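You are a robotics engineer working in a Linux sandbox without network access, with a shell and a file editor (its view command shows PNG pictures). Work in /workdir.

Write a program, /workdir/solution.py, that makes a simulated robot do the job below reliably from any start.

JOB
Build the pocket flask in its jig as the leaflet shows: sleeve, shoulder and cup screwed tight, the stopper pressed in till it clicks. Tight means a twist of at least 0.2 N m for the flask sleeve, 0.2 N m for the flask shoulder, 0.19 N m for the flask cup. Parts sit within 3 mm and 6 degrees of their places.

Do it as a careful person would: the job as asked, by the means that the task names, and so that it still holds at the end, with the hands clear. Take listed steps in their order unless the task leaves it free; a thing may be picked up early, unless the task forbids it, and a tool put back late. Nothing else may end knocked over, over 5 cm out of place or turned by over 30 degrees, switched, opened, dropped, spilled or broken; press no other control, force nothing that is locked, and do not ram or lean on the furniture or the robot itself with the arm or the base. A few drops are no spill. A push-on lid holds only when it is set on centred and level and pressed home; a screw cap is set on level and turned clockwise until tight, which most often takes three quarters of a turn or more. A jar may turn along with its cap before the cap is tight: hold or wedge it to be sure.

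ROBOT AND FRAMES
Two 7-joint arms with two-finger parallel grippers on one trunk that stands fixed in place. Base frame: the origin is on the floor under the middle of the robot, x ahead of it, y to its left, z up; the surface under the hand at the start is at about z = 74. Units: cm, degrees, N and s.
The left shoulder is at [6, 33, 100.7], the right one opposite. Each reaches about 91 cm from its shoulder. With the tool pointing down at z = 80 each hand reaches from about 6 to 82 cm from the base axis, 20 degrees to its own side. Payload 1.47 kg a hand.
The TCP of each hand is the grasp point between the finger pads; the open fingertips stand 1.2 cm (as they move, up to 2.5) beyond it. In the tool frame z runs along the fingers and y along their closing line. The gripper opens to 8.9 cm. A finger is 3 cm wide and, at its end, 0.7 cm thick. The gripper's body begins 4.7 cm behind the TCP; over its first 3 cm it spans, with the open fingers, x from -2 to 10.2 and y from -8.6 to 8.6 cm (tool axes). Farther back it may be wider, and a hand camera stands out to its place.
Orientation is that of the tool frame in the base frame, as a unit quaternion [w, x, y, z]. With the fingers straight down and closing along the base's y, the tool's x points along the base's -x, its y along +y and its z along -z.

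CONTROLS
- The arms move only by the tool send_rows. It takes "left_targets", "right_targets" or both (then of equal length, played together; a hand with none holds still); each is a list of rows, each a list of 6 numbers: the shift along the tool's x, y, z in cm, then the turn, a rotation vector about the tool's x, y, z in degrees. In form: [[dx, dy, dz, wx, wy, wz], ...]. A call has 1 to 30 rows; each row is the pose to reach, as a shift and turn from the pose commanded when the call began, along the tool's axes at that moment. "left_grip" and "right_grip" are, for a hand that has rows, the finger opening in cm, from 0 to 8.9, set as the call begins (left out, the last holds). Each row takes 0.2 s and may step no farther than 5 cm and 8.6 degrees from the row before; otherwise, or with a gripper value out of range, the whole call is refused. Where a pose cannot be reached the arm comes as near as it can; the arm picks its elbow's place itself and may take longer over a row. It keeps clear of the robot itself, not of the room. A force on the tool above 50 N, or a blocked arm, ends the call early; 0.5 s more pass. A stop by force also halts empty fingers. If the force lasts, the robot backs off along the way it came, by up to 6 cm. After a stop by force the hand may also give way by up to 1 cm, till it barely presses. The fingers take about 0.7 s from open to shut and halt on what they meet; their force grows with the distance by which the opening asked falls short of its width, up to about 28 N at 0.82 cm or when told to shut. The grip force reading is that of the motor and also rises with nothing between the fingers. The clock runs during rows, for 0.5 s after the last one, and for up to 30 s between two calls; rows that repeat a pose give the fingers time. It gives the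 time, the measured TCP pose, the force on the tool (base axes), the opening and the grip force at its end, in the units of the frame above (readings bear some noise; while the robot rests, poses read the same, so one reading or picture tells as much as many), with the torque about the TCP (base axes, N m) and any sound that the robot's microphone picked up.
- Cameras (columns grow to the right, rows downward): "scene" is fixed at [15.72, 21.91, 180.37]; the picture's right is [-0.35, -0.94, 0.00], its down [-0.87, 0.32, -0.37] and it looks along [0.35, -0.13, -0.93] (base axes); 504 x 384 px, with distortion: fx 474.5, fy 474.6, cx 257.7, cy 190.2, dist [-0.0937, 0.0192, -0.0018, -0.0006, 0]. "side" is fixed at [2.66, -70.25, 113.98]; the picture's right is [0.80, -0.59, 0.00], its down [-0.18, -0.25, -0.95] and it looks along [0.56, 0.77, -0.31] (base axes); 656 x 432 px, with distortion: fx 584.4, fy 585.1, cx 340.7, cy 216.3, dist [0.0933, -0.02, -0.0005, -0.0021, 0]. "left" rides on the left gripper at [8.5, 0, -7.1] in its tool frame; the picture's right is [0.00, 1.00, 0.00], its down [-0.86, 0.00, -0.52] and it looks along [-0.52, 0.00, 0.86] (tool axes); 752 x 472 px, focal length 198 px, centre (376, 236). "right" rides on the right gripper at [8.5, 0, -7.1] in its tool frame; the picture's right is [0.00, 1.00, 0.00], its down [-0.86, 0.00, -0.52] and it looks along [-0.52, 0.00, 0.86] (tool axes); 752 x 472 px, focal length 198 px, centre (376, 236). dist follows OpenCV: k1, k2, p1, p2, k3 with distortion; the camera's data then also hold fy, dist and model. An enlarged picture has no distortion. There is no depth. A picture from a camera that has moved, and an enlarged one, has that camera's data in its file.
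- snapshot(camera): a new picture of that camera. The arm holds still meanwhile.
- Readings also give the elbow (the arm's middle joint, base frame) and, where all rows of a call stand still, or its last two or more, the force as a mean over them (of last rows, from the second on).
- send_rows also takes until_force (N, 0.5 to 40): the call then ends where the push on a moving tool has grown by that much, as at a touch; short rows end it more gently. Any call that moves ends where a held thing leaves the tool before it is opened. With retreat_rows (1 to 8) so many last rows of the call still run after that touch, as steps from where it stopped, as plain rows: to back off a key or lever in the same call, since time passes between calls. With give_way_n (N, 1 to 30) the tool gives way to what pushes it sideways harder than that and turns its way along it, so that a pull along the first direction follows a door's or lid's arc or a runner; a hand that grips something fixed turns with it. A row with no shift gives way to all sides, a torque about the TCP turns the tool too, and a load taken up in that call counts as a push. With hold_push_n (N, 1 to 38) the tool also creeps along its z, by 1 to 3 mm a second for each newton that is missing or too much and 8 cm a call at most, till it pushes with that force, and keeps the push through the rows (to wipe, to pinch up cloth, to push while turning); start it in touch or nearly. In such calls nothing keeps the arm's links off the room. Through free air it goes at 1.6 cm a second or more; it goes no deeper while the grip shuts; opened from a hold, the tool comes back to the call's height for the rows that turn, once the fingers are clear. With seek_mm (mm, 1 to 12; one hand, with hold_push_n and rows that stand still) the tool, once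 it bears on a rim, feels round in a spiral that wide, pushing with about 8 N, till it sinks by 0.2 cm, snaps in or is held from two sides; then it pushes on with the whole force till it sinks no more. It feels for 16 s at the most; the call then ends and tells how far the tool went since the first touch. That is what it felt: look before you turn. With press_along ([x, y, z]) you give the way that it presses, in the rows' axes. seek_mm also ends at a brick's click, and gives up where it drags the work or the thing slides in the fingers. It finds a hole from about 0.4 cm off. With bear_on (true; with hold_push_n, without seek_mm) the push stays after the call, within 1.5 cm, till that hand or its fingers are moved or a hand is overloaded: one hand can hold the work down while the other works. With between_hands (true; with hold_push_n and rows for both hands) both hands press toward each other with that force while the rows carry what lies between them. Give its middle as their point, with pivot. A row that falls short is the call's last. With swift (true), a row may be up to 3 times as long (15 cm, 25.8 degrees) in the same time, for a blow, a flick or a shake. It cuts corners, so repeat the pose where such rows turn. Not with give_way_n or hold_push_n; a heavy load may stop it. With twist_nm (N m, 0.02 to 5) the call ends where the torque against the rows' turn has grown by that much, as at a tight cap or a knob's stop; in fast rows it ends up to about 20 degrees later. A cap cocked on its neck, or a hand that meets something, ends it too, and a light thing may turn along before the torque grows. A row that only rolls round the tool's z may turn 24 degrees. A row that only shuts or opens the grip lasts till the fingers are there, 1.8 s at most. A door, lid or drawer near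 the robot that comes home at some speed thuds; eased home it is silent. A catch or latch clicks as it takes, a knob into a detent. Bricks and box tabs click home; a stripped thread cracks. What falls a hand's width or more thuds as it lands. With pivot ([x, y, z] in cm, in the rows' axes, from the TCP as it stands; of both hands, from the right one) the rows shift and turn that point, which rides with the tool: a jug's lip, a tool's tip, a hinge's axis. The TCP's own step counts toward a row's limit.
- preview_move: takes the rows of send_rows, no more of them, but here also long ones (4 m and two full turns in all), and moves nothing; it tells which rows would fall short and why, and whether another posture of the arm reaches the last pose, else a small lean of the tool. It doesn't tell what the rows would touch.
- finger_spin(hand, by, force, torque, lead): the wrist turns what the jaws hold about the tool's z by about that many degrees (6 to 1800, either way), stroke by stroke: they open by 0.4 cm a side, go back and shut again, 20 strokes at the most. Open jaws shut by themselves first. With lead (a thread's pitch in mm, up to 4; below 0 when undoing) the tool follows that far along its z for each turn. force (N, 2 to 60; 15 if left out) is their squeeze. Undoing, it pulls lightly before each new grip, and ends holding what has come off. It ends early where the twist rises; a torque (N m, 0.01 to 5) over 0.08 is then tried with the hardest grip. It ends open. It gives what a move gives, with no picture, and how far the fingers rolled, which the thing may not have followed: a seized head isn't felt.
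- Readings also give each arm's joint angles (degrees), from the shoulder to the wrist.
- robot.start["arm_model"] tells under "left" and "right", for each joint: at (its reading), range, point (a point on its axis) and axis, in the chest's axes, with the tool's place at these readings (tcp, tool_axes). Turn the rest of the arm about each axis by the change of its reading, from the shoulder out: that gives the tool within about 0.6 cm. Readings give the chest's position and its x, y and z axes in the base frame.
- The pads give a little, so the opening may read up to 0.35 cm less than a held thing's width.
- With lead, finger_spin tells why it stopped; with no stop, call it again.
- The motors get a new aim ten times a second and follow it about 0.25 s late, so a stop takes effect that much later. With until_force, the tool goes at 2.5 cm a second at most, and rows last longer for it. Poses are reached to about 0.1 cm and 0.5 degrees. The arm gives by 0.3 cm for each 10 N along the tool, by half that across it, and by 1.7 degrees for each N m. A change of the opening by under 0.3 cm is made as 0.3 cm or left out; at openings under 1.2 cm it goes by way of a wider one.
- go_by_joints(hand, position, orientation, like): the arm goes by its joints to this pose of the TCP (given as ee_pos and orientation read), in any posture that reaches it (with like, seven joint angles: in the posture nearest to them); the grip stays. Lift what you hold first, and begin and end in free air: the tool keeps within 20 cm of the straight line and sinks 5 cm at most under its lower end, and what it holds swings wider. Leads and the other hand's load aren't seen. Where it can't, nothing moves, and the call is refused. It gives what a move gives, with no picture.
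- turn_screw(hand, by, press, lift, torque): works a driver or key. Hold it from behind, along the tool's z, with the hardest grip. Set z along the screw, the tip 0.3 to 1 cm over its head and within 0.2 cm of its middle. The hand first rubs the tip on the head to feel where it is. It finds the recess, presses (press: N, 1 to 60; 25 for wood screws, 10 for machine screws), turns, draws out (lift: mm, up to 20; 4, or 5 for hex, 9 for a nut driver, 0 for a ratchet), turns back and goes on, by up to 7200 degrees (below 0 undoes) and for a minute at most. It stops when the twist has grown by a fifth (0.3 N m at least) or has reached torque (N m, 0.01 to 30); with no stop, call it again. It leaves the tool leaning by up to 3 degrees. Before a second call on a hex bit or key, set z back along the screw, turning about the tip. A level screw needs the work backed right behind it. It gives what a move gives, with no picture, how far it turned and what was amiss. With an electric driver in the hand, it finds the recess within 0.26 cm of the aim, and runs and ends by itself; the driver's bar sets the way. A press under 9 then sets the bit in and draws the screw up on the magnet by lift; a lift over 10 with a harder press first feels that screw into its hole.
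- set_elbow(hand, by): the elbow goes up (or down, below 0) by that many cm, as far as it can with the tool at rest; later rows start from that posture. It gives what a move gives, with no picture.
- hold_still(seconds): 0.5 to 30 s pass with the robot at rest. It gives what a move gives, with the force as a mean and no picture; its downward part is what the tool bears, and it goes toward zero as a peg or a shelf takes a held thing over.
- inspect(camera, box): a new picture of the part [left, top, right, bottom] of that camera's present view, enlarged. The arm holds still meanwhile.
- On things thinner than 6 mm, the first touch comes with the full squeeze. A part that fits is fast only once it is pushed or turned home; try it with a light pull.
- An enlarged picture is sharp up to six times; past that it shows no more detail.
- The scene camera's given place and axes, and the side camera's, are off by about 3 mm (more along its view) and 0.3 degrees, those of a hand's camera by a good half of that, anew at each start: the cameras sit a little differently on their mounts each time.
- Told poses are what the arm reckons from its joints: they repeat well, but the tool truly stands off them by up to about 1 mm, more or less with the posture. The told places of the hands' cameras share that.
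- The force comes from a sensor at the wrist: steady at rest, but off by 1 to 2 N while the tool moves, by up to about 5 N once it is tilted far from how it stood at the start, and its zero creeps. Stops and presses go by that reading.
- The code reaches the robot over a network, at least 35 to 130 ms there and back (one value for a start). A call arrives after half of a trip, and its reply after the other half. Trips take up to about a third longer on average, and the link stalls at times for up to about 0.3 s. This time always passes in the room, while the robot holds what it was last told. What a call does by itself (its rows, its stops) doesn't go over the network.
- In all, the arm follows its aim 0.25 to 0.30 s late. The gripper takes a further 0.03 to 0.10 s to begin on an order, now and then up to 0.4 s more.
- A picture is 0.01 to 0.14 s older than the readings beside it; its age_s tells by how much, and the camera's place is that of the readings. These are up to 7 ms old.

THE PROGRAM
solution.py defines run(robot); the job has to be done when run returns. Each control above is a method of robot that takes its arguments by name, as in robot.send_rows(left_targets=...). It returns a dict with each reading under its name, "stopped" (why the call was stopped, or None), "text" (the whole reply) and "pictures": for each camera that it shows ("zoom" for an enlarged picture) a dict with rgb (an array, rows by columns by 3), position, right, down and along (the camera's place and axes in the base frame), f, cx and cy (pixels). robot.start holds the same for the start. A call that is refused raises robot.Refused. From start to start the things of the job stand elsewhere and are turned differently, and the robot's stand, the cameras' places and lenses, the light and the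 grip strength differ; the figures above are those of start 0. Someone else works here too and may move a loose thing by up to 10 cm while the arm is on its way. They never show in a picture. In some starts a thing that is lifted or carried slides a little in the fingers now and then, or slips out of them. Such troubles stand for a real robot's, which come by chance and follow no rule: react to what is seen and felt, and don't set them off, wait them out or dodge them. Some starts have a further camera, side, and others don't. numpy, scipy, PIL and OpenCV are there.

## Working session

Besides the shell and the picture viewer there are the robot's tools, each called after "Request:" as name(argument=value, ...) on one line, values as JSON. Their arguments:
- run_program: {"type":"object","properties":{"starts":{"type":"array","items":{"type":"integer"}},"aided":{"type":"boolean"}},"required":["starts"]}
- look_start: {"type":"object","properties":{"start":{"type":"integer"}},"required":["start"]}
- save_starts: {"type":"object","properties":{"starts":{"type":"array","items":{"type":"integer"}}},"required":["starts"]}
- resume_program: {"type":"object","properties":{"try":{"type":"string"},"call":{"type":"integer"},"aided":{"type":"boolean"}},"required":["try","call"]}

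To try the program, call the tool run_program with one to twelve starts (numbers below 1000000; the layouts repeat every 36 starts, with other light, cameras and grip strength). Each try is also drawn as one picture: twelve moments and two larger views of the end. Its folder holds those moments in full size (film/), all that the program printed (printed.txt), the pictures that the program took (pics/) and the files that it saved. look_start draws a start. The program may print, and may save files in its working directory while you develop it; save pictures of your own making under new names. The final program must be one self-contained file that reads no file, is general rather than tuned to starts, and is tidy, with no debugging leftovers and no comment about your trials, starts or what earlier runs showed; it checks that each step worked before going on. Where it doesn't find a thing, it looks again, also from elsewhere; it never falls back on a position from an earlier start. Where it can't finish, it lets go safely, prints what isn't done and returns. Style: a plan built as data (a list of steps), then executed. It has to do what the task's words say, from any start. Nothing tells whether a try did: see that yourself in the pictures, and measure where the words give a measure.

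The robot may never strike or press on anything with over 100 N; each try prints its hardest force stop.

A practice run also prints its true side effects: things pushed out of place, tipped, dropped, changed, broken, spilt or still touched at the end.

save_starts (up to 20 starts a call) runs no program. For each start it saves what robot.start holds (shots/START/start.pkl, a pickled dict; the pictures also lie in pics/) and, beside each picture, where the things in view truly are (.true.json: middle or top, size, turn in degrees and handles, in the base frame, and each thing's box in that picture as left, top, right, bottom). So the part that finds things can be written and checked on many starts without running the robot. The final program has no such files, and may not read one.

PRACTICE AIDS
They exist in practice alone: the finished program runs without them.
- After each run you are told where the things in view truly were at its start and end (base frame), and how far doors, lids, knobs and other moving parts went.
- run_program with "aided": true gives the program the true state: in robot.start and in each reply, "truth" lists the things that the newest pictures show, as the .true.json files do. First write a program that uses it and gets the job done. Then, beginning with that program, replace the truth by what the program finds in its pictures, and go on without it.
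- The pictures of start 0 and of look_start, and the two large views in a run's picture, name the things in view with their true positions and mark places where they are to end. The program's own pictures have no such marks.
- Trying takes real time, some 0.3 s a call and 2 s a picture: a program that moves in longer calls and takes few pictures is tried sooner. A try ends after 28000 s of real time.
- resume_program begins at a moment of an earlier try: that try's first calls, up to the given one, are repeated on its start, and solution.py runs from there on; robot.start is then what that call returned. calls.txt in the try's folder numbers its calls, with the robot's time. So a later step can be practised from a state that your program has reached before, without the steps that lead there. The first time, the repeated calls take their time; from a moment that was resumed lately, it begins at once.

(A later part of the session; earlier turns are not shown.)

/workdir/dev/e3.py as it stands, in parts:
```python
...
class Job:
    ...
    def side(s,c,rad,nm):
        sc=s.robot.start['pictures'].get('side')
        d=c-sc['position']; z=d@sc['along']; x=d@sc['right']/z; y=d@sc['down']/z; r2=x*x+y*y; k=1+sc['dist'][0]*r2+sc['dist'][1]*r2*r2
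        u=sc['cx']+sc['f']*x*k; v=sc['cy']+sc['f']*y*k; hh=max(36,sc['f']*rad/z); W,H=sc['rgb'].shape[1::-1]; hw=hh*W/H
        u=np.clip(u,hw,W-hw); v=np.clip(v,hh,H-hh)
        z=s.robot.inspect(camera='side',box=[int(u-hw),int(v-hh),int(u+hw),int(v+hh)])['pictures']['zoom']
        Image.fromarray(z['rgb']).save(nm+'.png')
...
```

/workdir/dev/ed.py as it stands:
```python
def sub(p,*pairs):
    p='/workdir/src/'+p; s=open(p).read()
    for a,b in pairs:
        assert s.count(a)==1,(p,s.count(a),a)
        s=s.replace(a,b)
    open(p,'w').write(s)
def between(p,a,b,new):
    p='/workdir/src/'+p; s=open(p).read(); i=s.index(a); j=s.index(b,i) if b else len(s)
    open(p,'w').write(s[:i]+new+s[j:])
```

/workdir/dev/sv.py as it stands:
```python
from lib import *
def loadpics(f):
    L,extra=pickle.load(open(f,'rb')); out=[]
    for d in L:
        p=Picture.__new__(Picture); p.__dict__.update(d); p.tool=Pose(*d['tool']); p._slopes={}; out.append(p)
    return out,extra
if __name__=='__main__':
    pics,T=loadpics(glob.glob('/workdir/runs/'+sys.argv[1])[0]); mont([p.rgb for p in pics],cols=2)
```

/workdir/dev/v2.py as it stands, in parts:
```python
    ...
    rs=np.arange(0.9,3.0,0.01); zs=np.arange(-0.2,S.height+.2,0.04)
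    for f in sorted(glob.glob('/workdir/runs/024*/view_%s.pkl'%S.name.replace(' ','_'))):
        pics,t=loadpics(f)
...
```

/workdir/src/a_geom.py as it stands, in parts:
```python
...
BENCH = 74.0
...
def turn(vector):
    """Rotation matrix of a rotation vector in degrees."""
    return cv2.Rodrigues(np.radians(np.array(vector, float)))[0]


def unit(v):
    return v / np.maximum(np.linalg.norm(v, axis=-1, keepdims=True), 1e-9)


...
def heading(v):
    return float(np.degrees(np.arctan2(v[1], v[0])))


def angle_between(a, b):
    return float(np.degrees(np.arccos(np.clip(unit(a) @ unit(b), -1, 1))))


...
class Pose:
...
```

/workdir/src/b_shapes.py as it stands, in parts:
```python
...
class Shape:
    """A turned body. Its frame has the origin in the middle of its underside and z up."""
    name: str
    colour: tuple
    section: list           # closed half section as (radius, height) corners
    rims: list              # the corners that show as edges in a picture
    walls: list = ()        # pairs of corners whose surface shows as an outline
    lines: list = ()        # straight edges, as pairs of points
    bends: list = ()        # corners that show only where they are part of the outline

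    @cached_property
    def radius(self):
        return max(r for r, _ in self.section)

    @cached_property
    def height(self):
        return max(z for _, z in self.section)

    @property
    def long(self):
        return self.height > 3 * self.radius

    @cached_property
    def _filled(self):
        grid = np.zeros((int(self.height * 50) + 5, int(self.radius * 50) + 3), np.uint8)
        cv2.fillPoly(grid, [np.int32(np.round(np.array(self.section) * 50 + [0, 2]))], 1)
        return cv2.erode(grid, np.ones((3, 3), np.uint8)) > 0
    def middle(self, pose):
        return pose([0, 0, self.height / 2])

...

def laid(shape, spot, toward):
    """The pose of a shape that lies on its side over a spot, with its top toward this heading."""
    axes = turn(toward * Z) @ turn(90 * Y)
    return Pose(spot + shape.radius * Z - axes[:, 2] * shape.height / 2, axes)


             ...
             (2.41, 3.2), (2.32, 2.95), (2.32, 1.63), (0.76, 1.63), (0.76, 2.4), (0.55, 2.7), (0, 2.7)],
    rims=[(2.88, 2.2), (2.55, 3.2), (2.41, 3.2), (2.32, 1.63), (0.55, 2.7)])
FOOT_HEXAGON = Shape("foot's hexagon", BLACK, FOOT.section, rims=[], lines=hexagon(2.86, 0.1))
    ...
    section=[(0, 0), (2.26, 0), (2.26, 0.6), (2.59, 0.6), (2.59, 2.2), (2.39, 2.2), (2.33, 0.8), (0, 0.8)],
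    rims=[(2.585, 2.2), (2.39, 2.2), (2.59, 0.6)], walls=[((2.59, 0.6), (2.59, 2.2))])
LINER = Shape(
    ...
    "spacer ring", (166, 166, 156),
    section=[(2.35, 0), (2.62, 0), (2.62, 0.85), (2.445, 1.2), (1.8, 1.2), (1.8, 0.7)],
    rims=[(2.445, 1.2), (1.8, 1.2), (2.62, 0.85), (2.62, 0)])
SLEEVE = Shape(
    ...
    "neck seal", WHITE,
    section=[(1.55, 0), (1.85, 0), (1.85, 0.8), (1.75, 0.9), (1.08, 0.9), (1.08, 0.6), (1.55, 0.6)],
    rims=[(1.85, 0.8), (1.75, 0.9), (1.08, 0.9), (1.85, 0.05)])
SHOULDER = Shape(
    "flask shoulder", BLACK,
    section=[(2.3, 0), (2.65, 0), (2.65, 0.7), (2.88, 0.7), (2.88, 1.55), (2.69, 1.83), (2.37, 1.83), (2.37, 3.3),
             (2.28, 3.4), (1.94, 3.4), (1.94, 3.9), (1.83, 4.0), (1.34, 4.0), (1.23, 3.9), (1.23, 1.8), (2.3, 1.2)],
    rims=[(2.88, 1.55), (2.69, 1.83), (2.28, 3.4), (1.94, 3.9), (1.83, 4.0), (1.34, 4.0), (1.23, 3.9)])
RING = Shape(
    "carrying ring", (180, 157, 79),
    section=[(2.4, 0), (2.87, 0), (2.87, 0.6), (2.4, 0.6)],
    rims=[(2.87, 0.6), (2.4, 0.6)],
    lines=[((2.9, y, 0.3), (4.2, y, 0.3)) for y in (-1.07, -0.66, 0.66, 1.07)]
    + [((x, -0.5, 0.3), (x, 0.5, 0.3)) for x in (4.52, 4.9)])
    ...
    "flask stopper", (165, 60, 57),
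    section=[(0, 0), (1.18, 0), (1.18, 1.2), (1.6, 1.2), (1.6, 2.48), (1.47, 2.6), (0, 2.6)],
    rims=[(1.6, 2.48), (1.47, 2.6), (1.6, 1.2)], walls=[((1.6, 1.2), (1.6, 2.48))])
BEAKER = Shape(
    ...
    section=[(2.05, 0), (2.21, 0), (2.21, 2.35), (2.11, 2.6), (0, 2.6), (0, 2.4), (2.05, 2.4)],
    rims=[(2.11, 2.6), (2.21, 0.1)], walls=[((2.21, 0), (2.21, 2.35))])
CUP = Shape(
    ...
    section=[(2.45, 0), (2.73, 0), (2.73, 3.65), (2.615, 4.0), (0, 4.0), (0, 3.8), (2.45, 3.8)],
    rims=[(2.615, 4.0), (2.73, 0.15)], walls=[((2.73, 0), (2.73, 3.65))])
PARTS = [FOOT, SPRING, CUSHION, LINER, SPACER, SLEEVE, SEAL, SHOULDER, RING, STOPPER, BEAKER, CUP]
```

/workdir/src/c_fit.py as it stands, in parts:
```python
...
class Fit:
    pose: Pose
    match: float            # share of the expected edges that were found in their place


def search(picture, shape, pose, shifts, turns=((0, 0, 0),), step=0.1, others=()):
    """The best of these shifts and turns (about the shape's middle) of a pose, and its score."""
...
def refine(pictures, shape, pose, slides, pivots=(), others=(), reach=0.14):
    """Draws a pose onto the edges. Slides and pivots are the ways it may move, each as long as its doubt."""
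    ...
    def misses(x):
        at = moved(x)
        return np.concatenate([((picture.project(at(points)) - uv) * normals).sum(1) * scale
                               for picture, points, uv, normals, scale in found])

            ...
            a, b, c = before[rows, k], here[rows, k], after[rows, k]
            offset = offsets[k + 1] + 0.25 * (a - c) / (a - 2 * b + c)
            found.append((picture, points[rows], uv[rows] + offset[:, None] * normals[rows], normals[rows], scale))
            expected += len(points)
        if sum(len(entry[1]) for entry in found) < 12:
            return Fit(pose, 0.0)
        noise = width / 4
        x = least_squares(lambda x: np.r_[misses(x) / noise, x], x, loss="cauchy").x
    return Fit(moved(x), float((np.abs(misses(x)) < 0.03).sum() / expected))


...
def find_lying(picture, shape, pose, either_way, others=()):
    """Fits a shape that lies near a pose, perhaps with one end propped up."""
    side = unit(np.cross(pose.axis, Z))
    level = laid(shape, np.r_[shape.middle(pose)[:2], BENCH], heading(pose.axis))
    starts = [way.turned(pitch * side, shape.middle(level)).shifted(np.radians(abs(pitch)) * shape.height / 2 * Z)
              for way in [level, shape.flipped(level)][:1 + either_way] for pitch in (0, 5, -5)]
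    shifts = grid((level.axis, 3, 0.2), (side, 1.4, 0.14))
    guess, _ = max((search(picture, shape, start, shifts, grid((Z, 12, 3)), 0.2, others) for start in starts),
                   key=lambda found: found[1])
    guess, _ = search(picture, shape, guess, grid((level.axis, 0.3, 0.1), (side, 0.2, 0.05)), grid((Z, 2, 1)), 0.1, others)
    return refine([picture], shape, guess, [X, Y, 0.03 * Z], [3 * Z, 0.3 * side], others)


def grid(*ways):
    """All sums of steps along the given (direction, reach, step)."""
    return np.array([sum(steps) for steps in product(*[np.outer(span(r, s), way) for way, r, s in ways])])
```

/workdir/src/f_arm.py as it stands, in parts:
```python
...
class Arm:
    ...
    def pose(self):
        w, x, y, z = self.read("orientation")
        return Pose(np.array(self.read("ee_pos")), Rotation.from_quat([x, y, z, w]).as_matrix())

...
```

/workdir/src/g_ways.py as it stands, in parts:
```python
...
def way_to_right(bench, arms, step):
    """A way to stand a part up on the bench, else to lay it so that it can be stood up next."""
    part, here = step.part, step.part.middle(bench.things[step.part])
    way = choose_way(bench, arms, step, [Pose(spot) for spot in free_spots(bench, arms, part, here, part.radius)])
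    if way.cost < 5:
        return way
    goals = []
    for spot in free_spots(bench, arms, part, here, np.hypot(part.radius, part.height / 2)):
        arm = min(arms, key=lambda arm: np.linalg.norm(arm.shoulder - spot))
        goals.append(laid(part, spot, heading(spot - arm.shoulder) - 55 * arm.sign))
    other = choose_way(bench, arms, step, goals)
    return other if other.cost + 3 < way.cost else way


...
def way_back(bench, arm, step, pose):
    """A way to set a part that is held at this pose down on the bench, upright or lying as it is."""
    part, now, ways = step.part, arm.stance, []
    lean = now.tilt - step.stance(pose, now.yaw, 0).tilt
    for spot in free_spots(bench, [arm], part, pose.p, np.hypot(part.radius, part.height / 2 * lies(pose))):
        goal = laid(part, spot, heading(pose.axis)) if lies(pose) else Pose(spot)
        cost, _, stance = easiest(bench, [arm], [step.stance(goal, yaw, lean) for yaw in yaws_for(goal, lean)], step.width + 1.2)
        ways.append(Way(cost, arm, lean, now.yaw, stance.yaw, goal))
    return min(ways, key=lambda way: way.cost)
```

View /workdir/m_a.png

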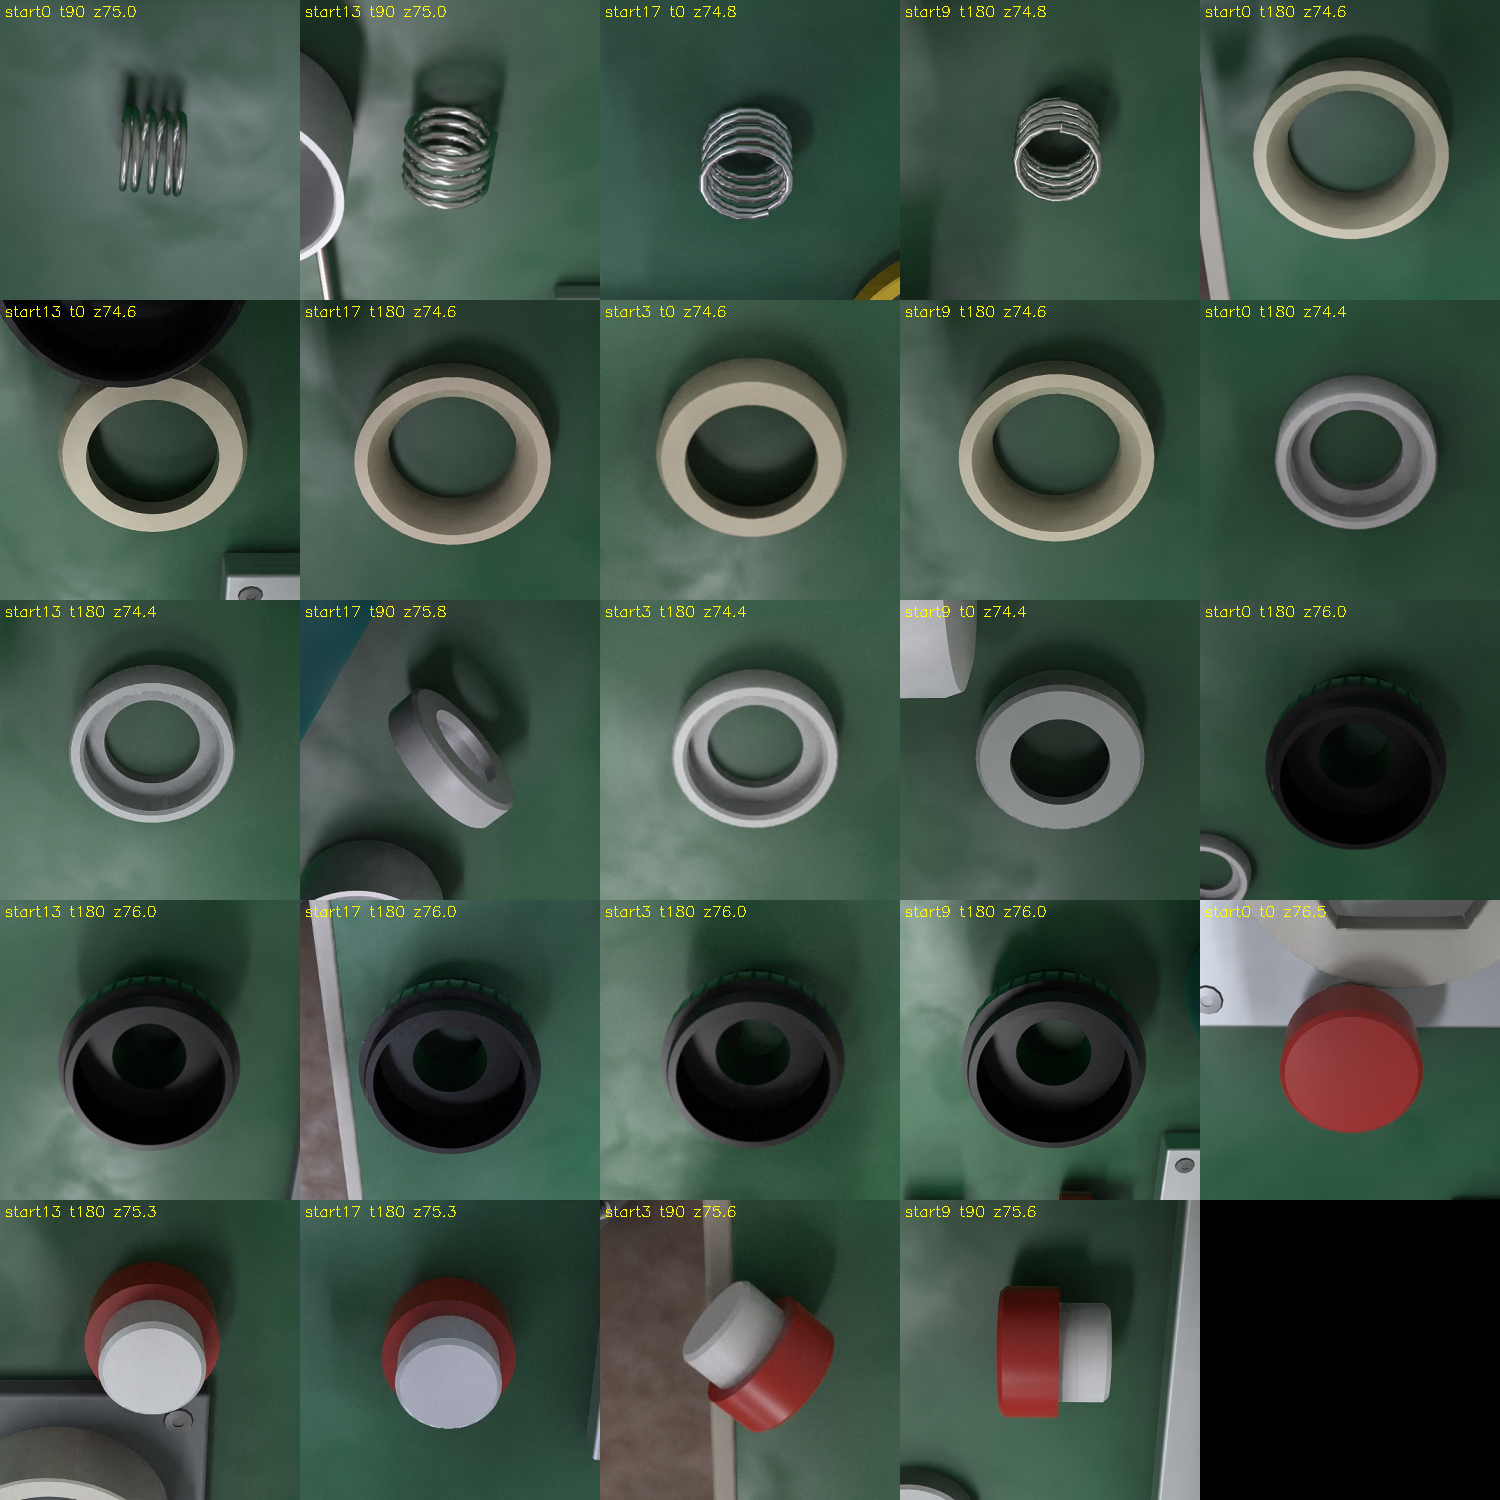

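View /workdir/m.png

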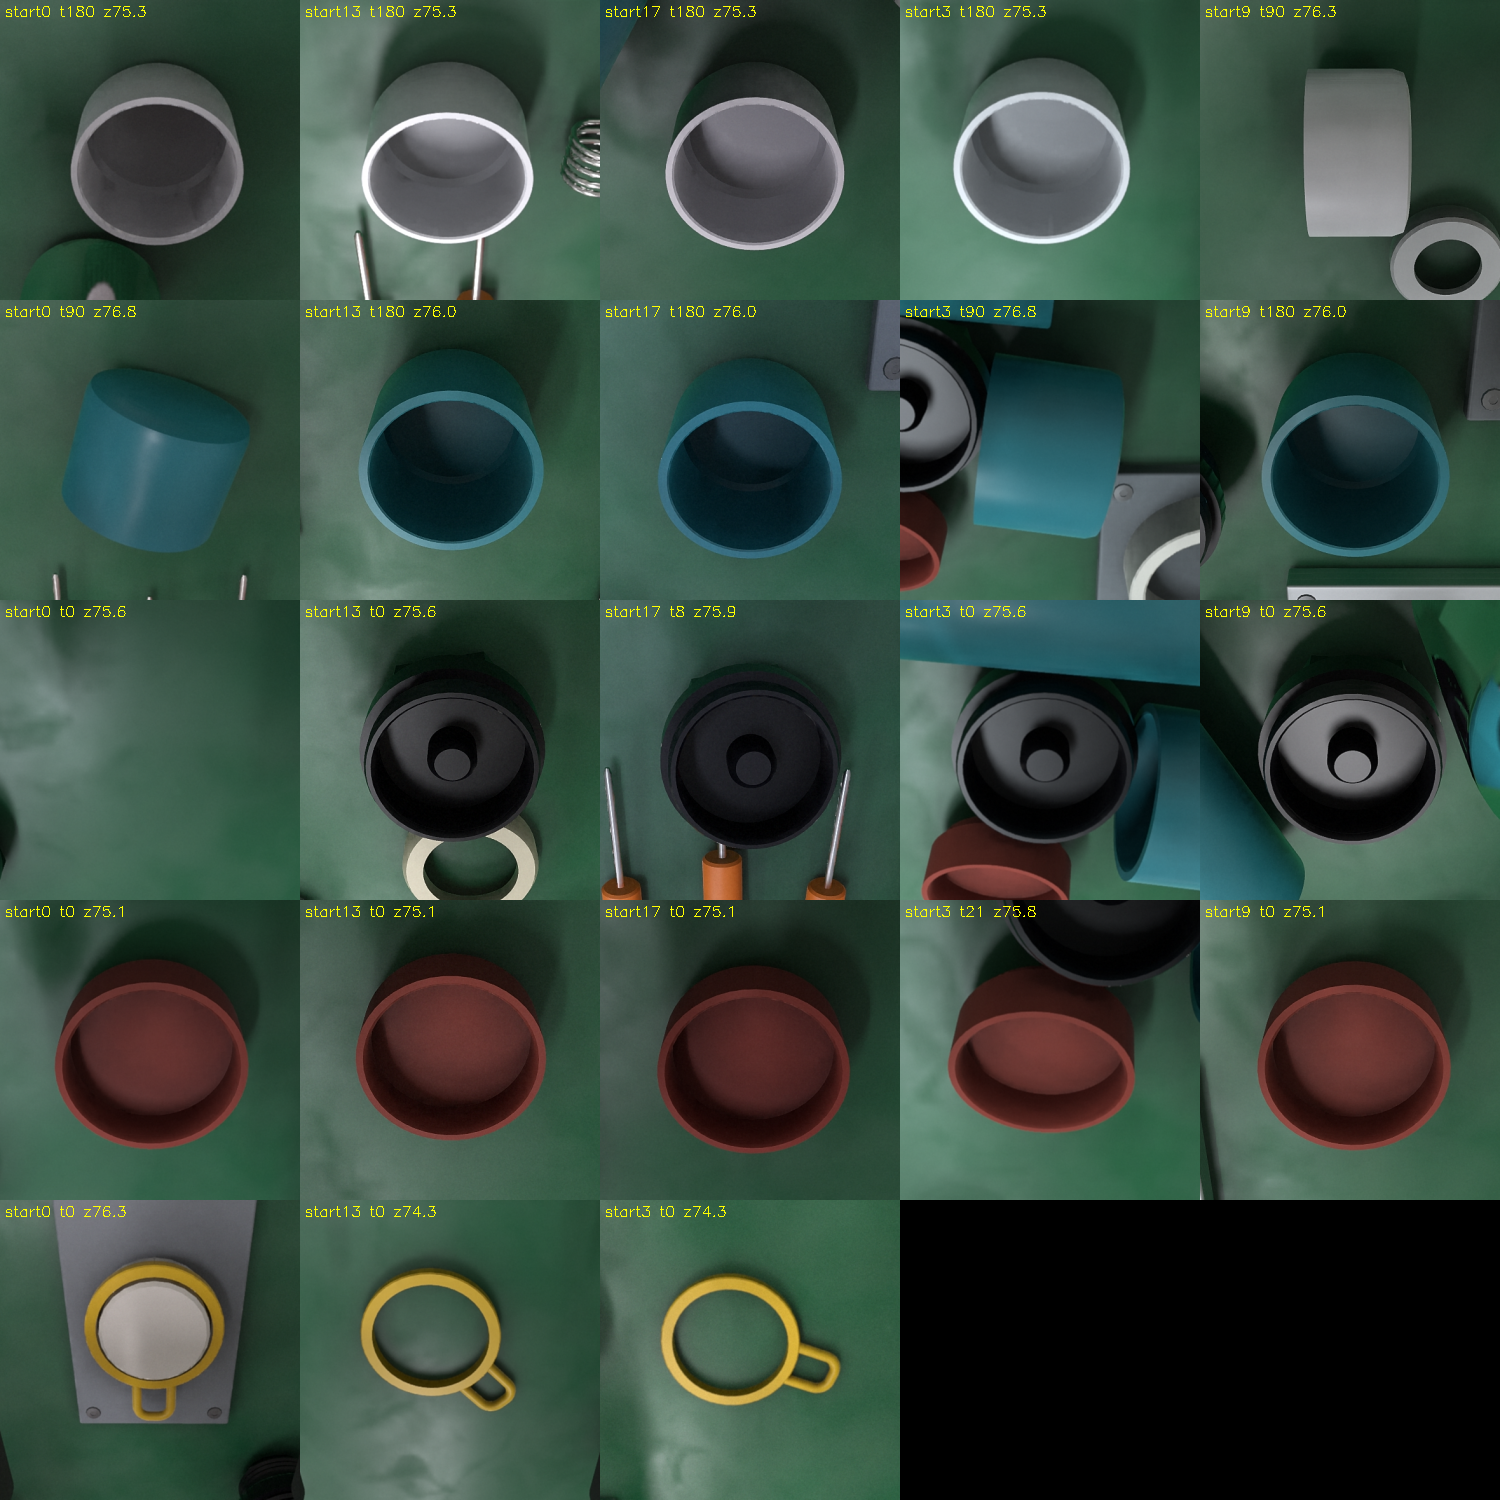

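```bash
cd /workdir && cp -r src src_bak_ctx && cd dev && cat > p1.py <<'EOF'
from ed import *
sub('b_shapes.py',
('''    bends: list = ()        # corners that show only where they are part of the outline
''','''    bends: list = ()        # corners that show only where they are part of the outline
    under: list = ()        # more rims, which show when it has fallen over
'''),
('''    @cached_property
    def _filled(self):''','''    @cached_property
    def all_round(self):
        """The shape with the edges that show from any side."""
        corners = list(self.section)
        walls = [(a, b) for a, b in zip(corners, corners[1:]) if b[1] - a[1] > 0.3]
        return replace(self, rims=[*self.rims, *self.under], walls=walls)

    @cached_property
    def _filled(self):'''),
('''def laid(shape, spot, toward):
    """The pose of a shape that lies on its side over a spot, with its top toward this heading."""
    axes = turn(toward * Z) @ turn(90 * Y)
    return Pose(spot + shape.radius * Z - axes[:, 2] * shape.height / 2, axes)
''','''def resting(shape, spot, toward=0.0, tilt=0.0):
    """The pose of a shape that touches the floor with its middle over a spot, tilted toward this heading."""
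    axes = turn(toward * Z) @ turn(tilt * Y)
    lowest = min(z * axes[2, 2] - r * abs(axes[2, 0]) for r, z in shape.section)
    return Pose(spot - lowest * Z - axes[:, 2] * [1, 1, 0] * shape.height / 2, axes)
'''),
('''    rims=[(2.88, 2.2), (2.55, 3.2), (2.41, 3.2), (2.32, 1.63), (0.55, 2.7)])''',
 '''    rims=[(2.88, 2.2), (2.55, 3.2), (2.41, 3.2), (2.32, 1.63), (0.55, 2.7)], under=[(2.88, 0.9)])'''),
('''walls=[((2.59, 0.6), (2.59, 2.2))])''','''walls=[((2.59, 0.6), (2.59, 2.2))], under=[(2.26, 0)])'''),
('''    section=[(2.35, 0), (2.62, 0), (2.62, 0.85), (2.445, 1.2), (1.8, 1.2), (1.8, 0.7)],
    rims=[(2.445, 1.2), (1.8, 1.2), (2.62, 0.85), (2.62, 0)])''',
'''    section=[(2.27, 0), (2.62, 0), (2.62, 0.85), (2.445, 1.2), (1.8, 1.2), (1.8, 0.75)],
    rims=[(2.445, 1.2), (1.8, 1.2), (2.62, 0.85), (2.62, 0)], under=[(2.27, 0)])'''),
('''    section=[(1.55, 0), (1.85, 0), (1.85, 0.8), (1.75, 0.9), (1.08, 0.9), (1.08, 0.6), (1.55, 0.6)],
    rims=[(1.85, 0.8), (1.75, 0.9), (1.08, 0.9), (1.85, 0.05)])''',
'''    section=[(1.55, 0), (1.85, 0), (1.85, 0.8), (1.75, 0.9), (1.08, 0.9), (1.08, 0.6), (1.55, 0.6)],
    rims=[(1.85, 0.8), (1.75, 0.9), (1.08, 0.9), (1.85, 0.05)], under=[(1.55, 0.05), (1.08, 0.6)])'''),
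('''    section=[(2.3, 0), (2.65, 0), (2.65, 0.7), (2.88, 0.7), (2.88, 1.55), (2.69, 1.83), (2.37, 1.83), (2.37, 3.3),
             (2.28, 3.4), (1.94, 3.4), (1.94, 3.9), (1.83, 4.0), (1.34, 4.0), (1.23, 3.9), (1.23, 1.8), (2.3, 1.2)],
    rims=[(2.88, 1.55), (2.69, 1.83), (2.28, 3.4), (1.94, 3.9), (1.83, 4.0), (1.34, 4.0), (1.23, 3.9)])''',
'''    section=[(2.34, 0), (2.6, 0), (2.6, 0.8), (2.88, 0.8), (2.88, 1.55), (2.69, 1.83), (2.37, 1.83), (2.37, 3.3),
             (2.28, 3.4), (1.94, 3.4), (1.94, 3.9), (1.83, 4.0), (1.34, 4.0), (1.23, 3.9), (1.23, 1.8), (2.3, 1.7)],
    rims=[(2.88, 1.55), (2.69, 1.83), (2.28, 3.4), (1.94, 3.9), (1.83, 4.0), (1.34, 4.0), (1.23, 3.9)],
    under=[(2.34, 0), (2.56, 0), (2.88, 0.8), (1.23, 1.8)])'''),
('''    section=[(0, 0), (1.18, 0), (1.18, 1.2), (1.6, 1.2), (1.6, 2.48), (1.47, 2.6), (0, 2.6)],
    rims=[(1.6, 2.48), (1.47, 2.6), (1.6, 1.2)], walls=[((1.6, 1.2), (1.6, 2.48))])''',
'''    section=[(0, 0), (1.11, 0), (1.22, 0.14), (1.22, 1.2), (1.6, 1.2), (1.6, 2.48), (1.47, 2.6), (0, 2.6)],
    rims=[(1.6, 2.48), (1.47, 2.6), (1.6, 1.2)], walls=[((1.6, 1.2), (1.6, 2.48))],
    under=[(1.11, 0), (1.22, 0.14), (1.22, 1.2)])'''),
('''walls=[((2.21, 0), (2.21, 2.35))])''','''walls=[((2.21, 0), (2.21, 2.35))], under=[(2.04, 0)])'''),
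('''walls=[((2.73, 0), (2.73, 3.65))])''','''walls=[((2.73, 0), (2.73, 3.65))], under=[(2.44, 0)])'''),
)
sub('c_fit.py',('laid(shape, np.r_[shape.middle(pose)[:2], BENCH], heading(pose.axis))','resting(shape, np.r_[shape.middle(pose)[:2], BENCH], heading(pose.axis), 90)'),
('''    match: float            # share of the expected edges that were found in their place
''','''    match: float            # share of the expected edges that were found in their place
    expected: int = 0       # how many points of edges that were
'''),
('''(np.abs(misses(x)) < 0.03).sum() / expected))''','''(np.abs(misses(x)) < 0.03).sum() / expected), expected)'''))
sub('g_ways.py',('laid(part, spot, heading(spot - arm.shoulder) - 55 * arm.sign)','resting(part, spot, heading(spot - arm.shoulder) - 55 * arm.sign, 90)'),
('laid(part, spot, heading(pose.axis))','resting(part, spot, heading(pose.axis), 90)'))
EOF
python3 p1.py && cat > a1.py <<'EOF'
from sv import *
def fits_anyhow(picture, shape, spot, others=()):
    fits=[]
    shape=shape.all_round
    wide, close = grid((X, 1.8, 0.2), (Y, 1.8, 0.2)), grid((X, 0.3, 0.1), (Y, 0.3, 0.1), (unit(picture.eye - spot), 0.5, 0.5)) + 0.4*unit(picture.eye - spot)
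    for tilt in (0, 14, 28, 45, 70, 90, 106, 135, 152, 166, 180):
        count = 1 + round(23 * np.sin(np.radians(tilt)))
        guess, _ = max((search(picture, shape, resting(shape, spot, toward, tilt), wide, step=0.2, others=others)
                        for toward in np.arange(count) * 360 / count), key=lambda found: found[1])
        guess, sc = search(picture, shape, guess, close, grid((guess.R[:, 0], 5, 5), (guess.R[:, 1], 5, 5)), others=others)
        fits.append((tilt,sc,refine([picture], shape, guess, [X, Y, Z], [5 * X, 5 * Y, 5 * Z], others)))
    return fits
if __name__=='__main__':
  out={}
  for S in [p for p in PARTS if p.name.split()[-1] in sys.argv[1:] and p is not RING]:
    rng=np.random.default_rng(0)
    for f in sorted(glob.glob('/workdir/runs/024*/view_%s.pkl'%S.name.replace(' ','_'))):
        pics,t=loadpics(f); c=np.array(t['centre'])
        for k,p in enumerate(pics):
            t0=time.time(); F=fits_anyhow(p,S,np.r_[c[:2]+rng.uniform(-1,1,2),74]); out[S.name,f,k]=[(a,b,g.pose.p,g.pose.R,g.match,g.expected) for a,b,g in F]
            F.sort(key=lambda e:-e[2].expected*(e[2].match-.5)); b=F[0][2]; tl=angle_between(b.pose.axis,Z)
            riv=[g for _,_,g in F if angle_between(g.pose.axis,b.pose.axis)>25][0]
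            print('%-8s %-8s v%d true t%3d | t%3.0f m%.2f n%3d off %s | rival t%3.0f m%.2f n%3d  %.1fs %s'%(S.name.split()[-1],f.split('/')[-2][4:],k,t['tilt'],tl,b.match,b.expected,(S.middle(b.pose)-c).round(1),angle_between(riv.pose.axis,Z),riv.match,riv.expected,time.time()-t0,'' if abs(tl-t['tilt'])<10 else 'WRONG'),flush=True)
  pickle.dump(out,open('/tmp/any_%s.pkl'%sys.argv[1],'wb'))
EOF
(OMP_NUM_THREADS=1 python3 a1.py spring ring seal shoulder cushion > /tmp/a1.txt &  OMP_NUM_THREADS=1 python3 a1.py stopper beaker cup foot > /tmp/a2.txt; wait); cat /tmp/a1.txt /tmp/a2.txt
```

```text
spring   start0   v0 true t 90 | t101 m0.63 n 63 off [ 0.4  0.6 -0.6] | rival t 87 m0.57 n 56  1.2s WRONG
spring   start0   v1 true t 90 | t 74 m0.66 n111 off [-0.   0.2 -0.4] | rival t 84 m0.68 n 63  1.1s WRONG
spring   start0   v2 true t 90 | t 24 m0.74 n 94 off [-0.5  0.2  0.3] | rival t 89 m0.69 n 77  1.2s WRONG
spring   start13  v0 true t 90 | t  7 m0.71 n109 off [ 0.1  1.  -0.1] | rival t174 m0.77 n 62  1.1s WRONG
spring   start13  v1 true t 90 | t172 m0.63 n 60 off [-0.3 -0.3 -0.1] | rival t 25 m0.56 n111  1.1s WRONG
spring   start13  v2 true t 90 | t102 m0.76 n 58 off [-0.   0.1  0. ] | rival t158 m0.72 n 60  1.1s WRONG
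spring   start17  v0 true t  0 | t  3 m0.91 n110 off [-0.1 -0.2 -0.3] | rival t 49 m0.84 n 94  1.0s 
spring   start17  v1 true t  0 | t  0 m0.91 n109 off [0.2 0.1 0.3] | rival t 42 m0.95 n 94  1.0s 
spring   start17  v2 true t  0 | t  2 m0.95 n109 off [-0.1 -0.  -0.1] | rival t 43 m0.83 n 94  1.1s 
spring   start9   v0 true t180 | t 10 m0.89 n106 off [ 0.  0. -0.] | rival t 63 m0.81 n108  1.0s WRONG
spring   start9   v1 true t180 | t  2 m0.83 n108 off [ 0.1 -0.1  0.2] | rival t 39 m0.88 n 74  1.0s WRONG
spring   start9   v2 true t180 | t  1 m0.87 n108 off [-0.1 -0.1  0.3] | rival t 68 m0.79 n109  1.1s WRONG
cushion  start0   v0 true t  0 | t  0 m1.00 n271 off [-0.   0.1  0. ] | rival t180 m0.69 n244  2.1s 
cushion  start0   v1 true t  0 | t  0 m1.00 n271 off [-0.  -0.1  0. ] | rival t180 m0.69 n244  2.2s 
cushion  start0   v2 true t  0 | t  0 m0.99 n272 off [-0.  0.  0.] | rival t133 m0.67 n258  2.2s 
cushion  start13  v0 true t  0 | t  0 m0.99 n271 off [ 0.   0.2 -0. ] | rival t180 m0.70 n244  2.2s 
cushion  start13  v1 true t  0 | t  0 m0.98 n272 off [ 0. -0.  0.] | rival t180 m0.76 n244  2.1s 
cushion  start13  v2 true t  0 | t  0 m0.98 n272 off [-0.1  0.1  0. ] | rival t180 m0.73 n243  2.1s 
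cushion  start17  v0 true t  0 | t  0 m0.96 n271 off [ 0.1 -0.   0. ] | rival t180 m0.74 n244  2.1s 
cushion  start17  v1 true t  0 | t  1 m0.96 n271 off [ 0.1 -0.2  0. ] | rival t174 m0.57 n254  2.2s 
cushion  start17  v2 true t  0 | t  1 m0.98 n272 off [ 0.  -0.1  0. ] | rival t179 m0.75 n242  2.1s 
cushion  start3   v0 true t 21 | t 21 m0.91 n304 off [-0.1  0.  -0. ] | rival t155 m0.55 n236  2.2s 
cushion  start3   v1 true t 21 | t 22 m1.00 n239 off [-0.  -0.1  0.1] | rival t155 m0.92 n202  2.2s 
cushion  start3   v2 true t 21 | t 21 m1.00 n271 off [-0.2 -0.   0. ] | rival t 28 m0.65 n263  2.2s 
cushion  start9   v0 true t  0 | t  0 m0.97 n271 off [-0.  -0.   0.1] | rival t180 m0.69 n244  2.2s 
cushion  start9   v1 true t  0 | t  0 m0.99 n271 off [-0.  -0.2  0. ] | rival t174 m0.64 n258  2.1s 
cushion  start9   v2 true t  0 | t  0 m0.99 n272 off [-0.1 -0.1  0. ] | rival t180 m0.71 n244  2.1s 
ring     start0   v0 true t180 | t180 m1.00 n302 off [-0.   0.1 -0.1] | rival t 12 m0.55 n336  2.4s 
ring     start0   v1 true t180 | t180 m1.00 n303 off [-0.  -0.1 -0. ] | rival t  7 m0.51 n343  2.5s 
ring     start0   v2 true t180 | t180 m1.00 n303 off [-0.  0. -0.] | rival t136 m0.51 n298  2.4s 
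ring     start13  v0 true t  0 | t  0 m0.81 n336 off [-0.   0.1  0. ] | rival t175 m0.41 n325  2.5s 
ring     start13  v1 true t  0 | t  0 m0.88 n335 off [ 0. -0.  0.] | rival t173 m0.57 n302  2.4s 
ring     start13  v2 true t  0 | t  0 m0.88 n336 off [-0. -0.  0.] | rival t178 m0.59 n303  2.4s 
ring     start17  v0 true t180 | t180 m0.99 n303 off [ 0.1  0.  -0. ] | rival t  6 m0.51 n331  2.4s 
ring     start17  v1 true t180 | t180 m0.99 n303 off [ 0.1 -0.1 -0. ] | rival t  8 m0.54 n343  2.5s 
ring     start17  v2 true t180 | t180 m0.98 n303 off [ 0. -0. -0.] | rival t 12 m0.60 n341  2.4s 
ring     start3   v0 true t  0 | t  0 m0.86 n334 off [-0.   0.1 -0. ] | rival t174 m0.51 n302  2.5s 
ring     start3   v1 true t  0 | t  0 m0.86 n335 off [-0.1 -0.   0. ] | rival t173 m0.46 n302  2.6s 
ring     start3   v2 true t  0 | t  0 m0.85 n336 off [-0.1  0.   0. ] | rival t177 m0.61 n302  2.5s 
ring     start9   v0 true t180 | t180 m0.99 n304 off [ 0.1 -0.   0. ] | rival t 12 m0.54 n336  2.6s 
ring     start9   v1 true t180 | t180 m0.99 n303 off [ 0.1 -0.1  0. ] | rival t 12 m0.56 n335  2.5s 
ring     start9   v2 true t180 | t180 m1.00 n303 off [ 0.1 -0.1  0. ] | rival t 12 m0.55 n336  2.6s 
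seal     start0   v0 true t180 | t179 m0.77 n257 off [ 0.  0. -0.] | rival t  2 m0.67 n266  2.2s 
seal     start0   v1 true t180 | t179 m0.71 n267 off [ 0. -0. -0.] | rival t  9 m0.69 n266  2.2s 
seal     start0   v2 true t180 | t179 m0.76 n266 off [0.  0.1 0. ] | rival t  6 m0.61 n266  2.2s 
seal     start13  v0 true t180 | t178 m0.82 n257 off [ 0.   0.  -0.1] | rival t  2 m0.77 n265  2.2s 
seal     start13  v1 true t180 | t178 m0.85 n257 off [ 0.   0.1 -0. ] | rival t 18 m0.70 n264  2.1s 
seal     start13  v2 true t180 | t179 m0.81 n257 off [-0.  0. -0.] | rival t  2 m0.66 n266  2.1s 
seal     start17  v0 true t 90 | t 89 m0.71 n172 off [ 0.  -0.1 -0.1] | rival t169 m0.40 n256  2.0s 
seal     start17  v1 true t 90 | t 91 m0.58 n193 off [ 0.1 -0.2  0.1] | rival t128 m0.50 n229  2.0s 
seal     start17  v2 true t 90 | t 90 m0.63 n254 off [ 0.  -0.1 -0. ] | rival t142 m0.49 n260  2.0s 
seal     start3   v0 true t180 | t178 m0.77 n257 off [ 0.   0.1 -0.2] | rival t  7 m0.70 n265  2.1s 
seal     start3   v1 true t180 | t179 m0.79 n257 off [-0.   0.1 -0. ] | rival t 17 m0.69 n264  2.1s 
seal     start3   v2 true t180 | t179 m0.79 n257 off [-0.   0.1 -0. ] | rival t 17 m0.72 n264  2.1s 
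seal     start9   v0 true t  0 | t  0 m0.97 n265 off [0.1 0.  0. ] | rival t 27 m0.44 n262  2.2s 
seal     start9   v1 true t  0 | t  0 m0.96 n266 off [ 0.1 -0.1  0.1] | rival t 29 m0.55 n252  2.0s 
seal     start9   v2 true t  0 | t  0 m0.95 n265 off [ 0. -0.  0.] | rival t105 m0.47 n266  2.1s 
shoulder start0   v0 true t180 | t180 m0.90 n424 off [ 0.1  0.  -0. ] | rival t 39 m0.52 n613  3.9s 
shoulder start0   v1 true t180 | t180 m0.92 n423 off [ 0.1 -0.1 -0. ] | rival t 39 m0.54 n614  3.8s 
shoulder start0   v2 true t180 | t179 m0.88 n424 off [ 0.1 -0.  -0. ] | rival t 19 m0.46 n611  3.8s 
shoulder start13  v0 true t180 | t180 m0.86 n423 off [-0.  0. -0.] | rival t 40 m0.48 n613  3.7s 
shoulder start13  v1 true t180 | t180 m0.90 n423 off [ 0.  -0.  -0.1] | rival t 39 m0.50 n613  3.6s 
shoulder start13  v2 true t180 | t180 m0.90 n423 off [-0.  -0.  -0.1] | rival t133 m0.43 n427  3.7s 
shoulder start17  v0 true t180 | t180 m0.85 n423 off [ 0.  0. -0.] | rival t 39 m0.51 n614  4.0s 
shoulder start17  v1 true t180 | t180 m0.92 n422 off [ 0.1 -0.1 -0. ] | rival t 41 m0.54 n609  3.9s 
shoulder start17  v2 true t180 | t179 m0.88 n422 off [ 0.  -0.1 -0. ] | rival t140 m0.47 n431  3.7s 
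shoulder start3   v0 true t180 | t180 m0.86 n421 off [-0.   0.2 -0.1] | rival t 39 m0.52 n611  3.6s 
shoulder start3   v1 true t180 | t179 m0.89 n423 off [-0.   0.1 -0.1] | rival t 39 m0.53 n613  3.6s 
shoulder start3   v2 true t180 | t179 m0.87 n423 off [-0.   0.1 -0.1] | rival t 40 m0.54 n614  3.7s 
shoulder start9   v0 true t180 | t180 m0.93 n423 off [0. 0. 0.] | rival t 39 m0.54 n611  3.7s 
shoulder start9   v1 true t180 | t180 m0.92 n421 off [ 0.  -0.1 -0. ] | rival t 21 m0.48 n611  3.8s 
shoulder start9   v2 true t180 | t180 m0.94 n421 off [-0. -0.  0.] | rival t 38 m0.56 n612  3.8s 
foot     start0   v0 true t  0 | t145 m0.57 n 94 off [1.  1.2 0.5] | rival t 37 m0.69 n 29  1.5s WRONG
foot     start0   v1 true t  0 | t  0 m0.00 n  0 off [-0.9 -1.   0. ] | rival t 28 m0.00 n  0  0.7s 
foot     start0   v2 true t  0 | t 74 m0.84 n 61 off [0.9 0.4 1.1] | rival t152 m0.96 n 26  1.3s WRONG
foot     start13  v0 true t  0 | t  0 m0.96 n450 off [0.  0.1 0. ] | rival t179 m0.85 n162  2.6s 
foot     start13  v1 true t  0 | t  0 m0.94 n451 off [ 0. -0.  0.] | rival t179 m0.87 n162  2.7s 
foot     start13  v2 true t  0 | t  0 m0.91 n451 off [-0.  0. -0.] | rival t178 m0.81 n162  2.6s 
foot     start17  v0 true t  8 | t  8 m0.96 n460 off [ 0. -0.  0.] | rival t172 m0.82 n182  2.6s 
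foot     start17  v1 true t  8 | t  7 m0.95 n455 off [-0.  -0.1  0. ] | rival t173 m0.83 n167  2.7s 
foot     start17  v2 true t  8 | t  8 m0.97 n460 off [ 0. -0.  0.] | rival t172 m0.85 n182  2.7s 
foot     start3   v0 true t  0 | t  0 m0.86 n451 off [-0.1  0.1  0. ] | rival t172 m0.54 n177  2.5s 
foot     start3   v1 true t  0 | t  0 m0.88 n451 off [-0.1 -0.   0. ] | rival t176 m0.58 n159  2.5s 
foot     start3   v2 true t  0 | t  0 m0.86 n451 off [-0.1  0.   0. ] | rival t160 m0.56 n158  2.6s 
foot     start9   v0 true t  0 | t  0 m0.96 n451 off [0.  0.1 0. ] | rival t174 m0.64 n179  2.6s 
foot     start9   v1 true t  0 | t  0 m0.92 n451 off [-0. -0.  0.] | rival t179 m0.83 n162  2.6s 
foot     start9   v2 true t  0 | t  0 m0.94 n449 off [-0.1 -0.   0. ] | rival t178 m0.72 n163  2.7s 
stopper  start0   v0 true t  0 | t  0 m0.92 n188 off [-0.   0.1 -0. ] | rival t 29 m0.46 n157  1.9s 
stopper  start0   v1 true t  0 | t  0 m0.89 n189 off [-0.   0.1 -0.1] | rival t 27 m0.52 n165  1.9s 
stopper  start0   v2 true t  0 | t  0 m0.90 n190 off [0.  0.1 0. ] | rival t 44 m0.45 n172  2.0s 
stopper  start13  v0 true t180 | t179 m0.98 n232 off [-0.   0.1 -0. ] | rival t154 m0.59 n164  1.9s 
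stopper  start13  v1 true t180 | t179 m0.95 n233 off [0. 0. 0.] | rival t155 m0.62 n196  1.9s 
stopper  start13  v2 true t180 | t179 m0.99 n232 off [-0.   0.1  0. ] | rival t154 m0.57 n173  1.8s 
stopper  start17  v0 true t180 | t179 m0.98 n232 off [ 0. -0. -0.] | rival t153 m0.57 n168  1.9s 
stopper  start17  v1 true t180 | t179 m0.97 n232 off [ 0.  -0.1  0. ] | rival t154 m0.58 n173  1.9s 
stopper  start17  v2 true t180 | t179 m0.97 n232 off [-0.1 -0.1  0. ] | rival t  1 m0.59 n186  1.9s 
stopper  start3   v0 true t 90 | t 90 m0.86 n238 off [-0.1  0.2  0. ] | rival t 46 m0.45 n207  1.9s 
stopper  start3   v1 true t 90 | t 90 m0.89 n209 off [ 0.  -0.   0.1] | rival t 15 m0.36 n173  2.0s 
stopper  start3   v2 true t 90 | t 90 m0.91 n236 off [-0.1  0.1  0.1] | rival t 24 m0.41 n182  2.0s 
stopper  start9   v0 true t 90 | t 90 m0.89 n218 off [-0.   0.   0.1] | rival t 77 m0.54 n207  1.9s 
stopper  start9   v1 true t 90 | t 90 m0.88 n217 off [-0.  -0.2  0.1] | rival t  3 m0.45 n184  2.0s 
stopper  start9   v2 true t 90 | t 90 m0.88 n205 off [-0.1 -0.   0. ] | rival t145 m0.46 n234  1.9s 
beaker   start0   v0 true t180 | t180 m0.86 n216 off [0.1 0.2 0.3] | rival t 20 m0.76 n135  1.6s 
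beaker   start0   v1 true t180 | t179 m0.67 n215 off [ 0.1 -0.1  0.2] | rival t152 m0.62 n207  1.6s 
beaker   start0   v2 true t180 | t180 m0.82 n207 off [-0.   0.1  0.3] | rival t  1 m0.76 n160  1.6s 
beaker   start13  v0 true t180 | t180 m0.73 n188 off [-0.  -0.1 -0.2] | rival t 99 m0.66 n187  1.6s 
beaker   start13  v1 true t180 | t180 m0.76 n188 off [-0.1 -0.1 -0.2] | rival t  1 m0.72 n162  1.6s 
beaker   start13  v2 true t180 | t180 m0.76 n187 off [-0.1  0.1  0.1] | rival t 99 m0.67 n187  1.6s 
beaker   start17  v0 true t180 | t178 m0.74 n214 off [0.1 0.1 0. ] | rival t  1 m0.78 n160  1.6s 
beaker   start17  v1 true t180 | t180 m0.81 n216 off [ 0.1 -0.1  0.3] | rival t136 m0.75 n207  1.6s 
beaker   start17  v2 true t180 | t179 m0.78 n216 off [-0.  -0.   0.3] | rival t 38 m0.80 n142  1.6s 
beaker   start3   v0 true t180 | t180 m0.71 n216 off [-0.1  0.  -0.2] | rival t  5 m0.72 n159  1.6s 
beaker   start3   v1 true t180 | t180 m0.80 n214 off [-0.1 -0.1  0.3] | rival t  5 m0.70 n159  1.6s 
beaker   start3   v2 true t180 | t180 m0.83 n215 off [-0.3  0.1  0.3] | rival t148 m0.67 n207  1.7s 
beaker   start9   v0 true t 90 | t 89 m0.71 n118 off [0.  0.1 0.2] | rival t 94 m0.58 n170  1.6s 
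beaker   start9   v1 true t 90 | t 90 m0.78 n130 off [ 0.  -0.2  0.1] | rival t 19 m0.38 n135  1.7s 
beaker   start9   v2 true t 90 | t 89 m0.78 n165 off [-0.   0.  -0.1] | rival t 19 m0.49 n145  1.6s 
cup      start0   v0 true t 90 | t 90 m1.00 n217 off [ 0.  -0.1  0.1] | rival t153 m0.40 n208  2.0s 
cup      start0   v1 true t 90 | t 91 m0.63 n218 off [ 0.1 -0.1 -0. ] | rival t  7 m0.41 n206  2.0s 
cup      start0   v2 true t 90 | t 88 m0.73 n176 off [-0.  -0.   0.1] | rival t 94 m0.55 n160  1.9s 
cup      start13  v0 true t180 | t180 m0.79 n228 off [-0.   0.1 -0.1] | rival t  3 m0.77 n209  1.9s 
cup      start13  v1 true t180 | t180 m0.76 n229 off [ 0.   0.  -0.1] | rival t  3 m0.77 n209  2.0s 
cup      start13  v2 true t180 | t  3 m0.78 n209 off [-0.2  0.   0.3] | rival t180 m0.73 n229  1.9s WRONG
cup      start17  v0 true t180 | t180 m0.80 n230 off [ 0.   0.  -0.1] | rival t  3 m0.76 n209  1.9s 
cup      start17  v1 true t180 | t  3 m0.78 n210 off [ 0.  -0.1  0.3] | rival t180 m0.73 n229  1.9s WRONG
cup      start17  v2 true t180 | t179 m0.76 n230 off [-0.1  0.1 -0.1] | rival t  1 m0.66 n211  1.9s 
cup      start3   v0 true t 90 | t 90 m0.88 n158 off [-0.1  0.2  0.2] | rival t 94 m0.48 n159  2.0s 
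cup      start3   v1 true t 90 | t 89 m0.75 n158 off [-0.  -0.1  0.3] | rival t 51 m0.47 n216  1.9s 
cup      start3   v2 true t 90 | t 91 m0.64 n217 off [-0.1  0.   0.1] | rival t 72 m0.43 n261  1.9s 
cup      start9   v0 true t180 | t179 m0.79 n229 off [ 0.1 -0.  -0.1] | rival t  3 m0.75 n209  1.9s 
cup      start9   v1 true t180 | t  3 m0.77 n208 off [ 0.1 -0.2  0.3] | rival t180 m0.73 n228  1.9s WRONG
cup      start9   v2 true t180 | t180 m0.78 n228 off [ 0.1 -0.  -0.2] | rival t  3 m0.72 n209  2.0s 
```

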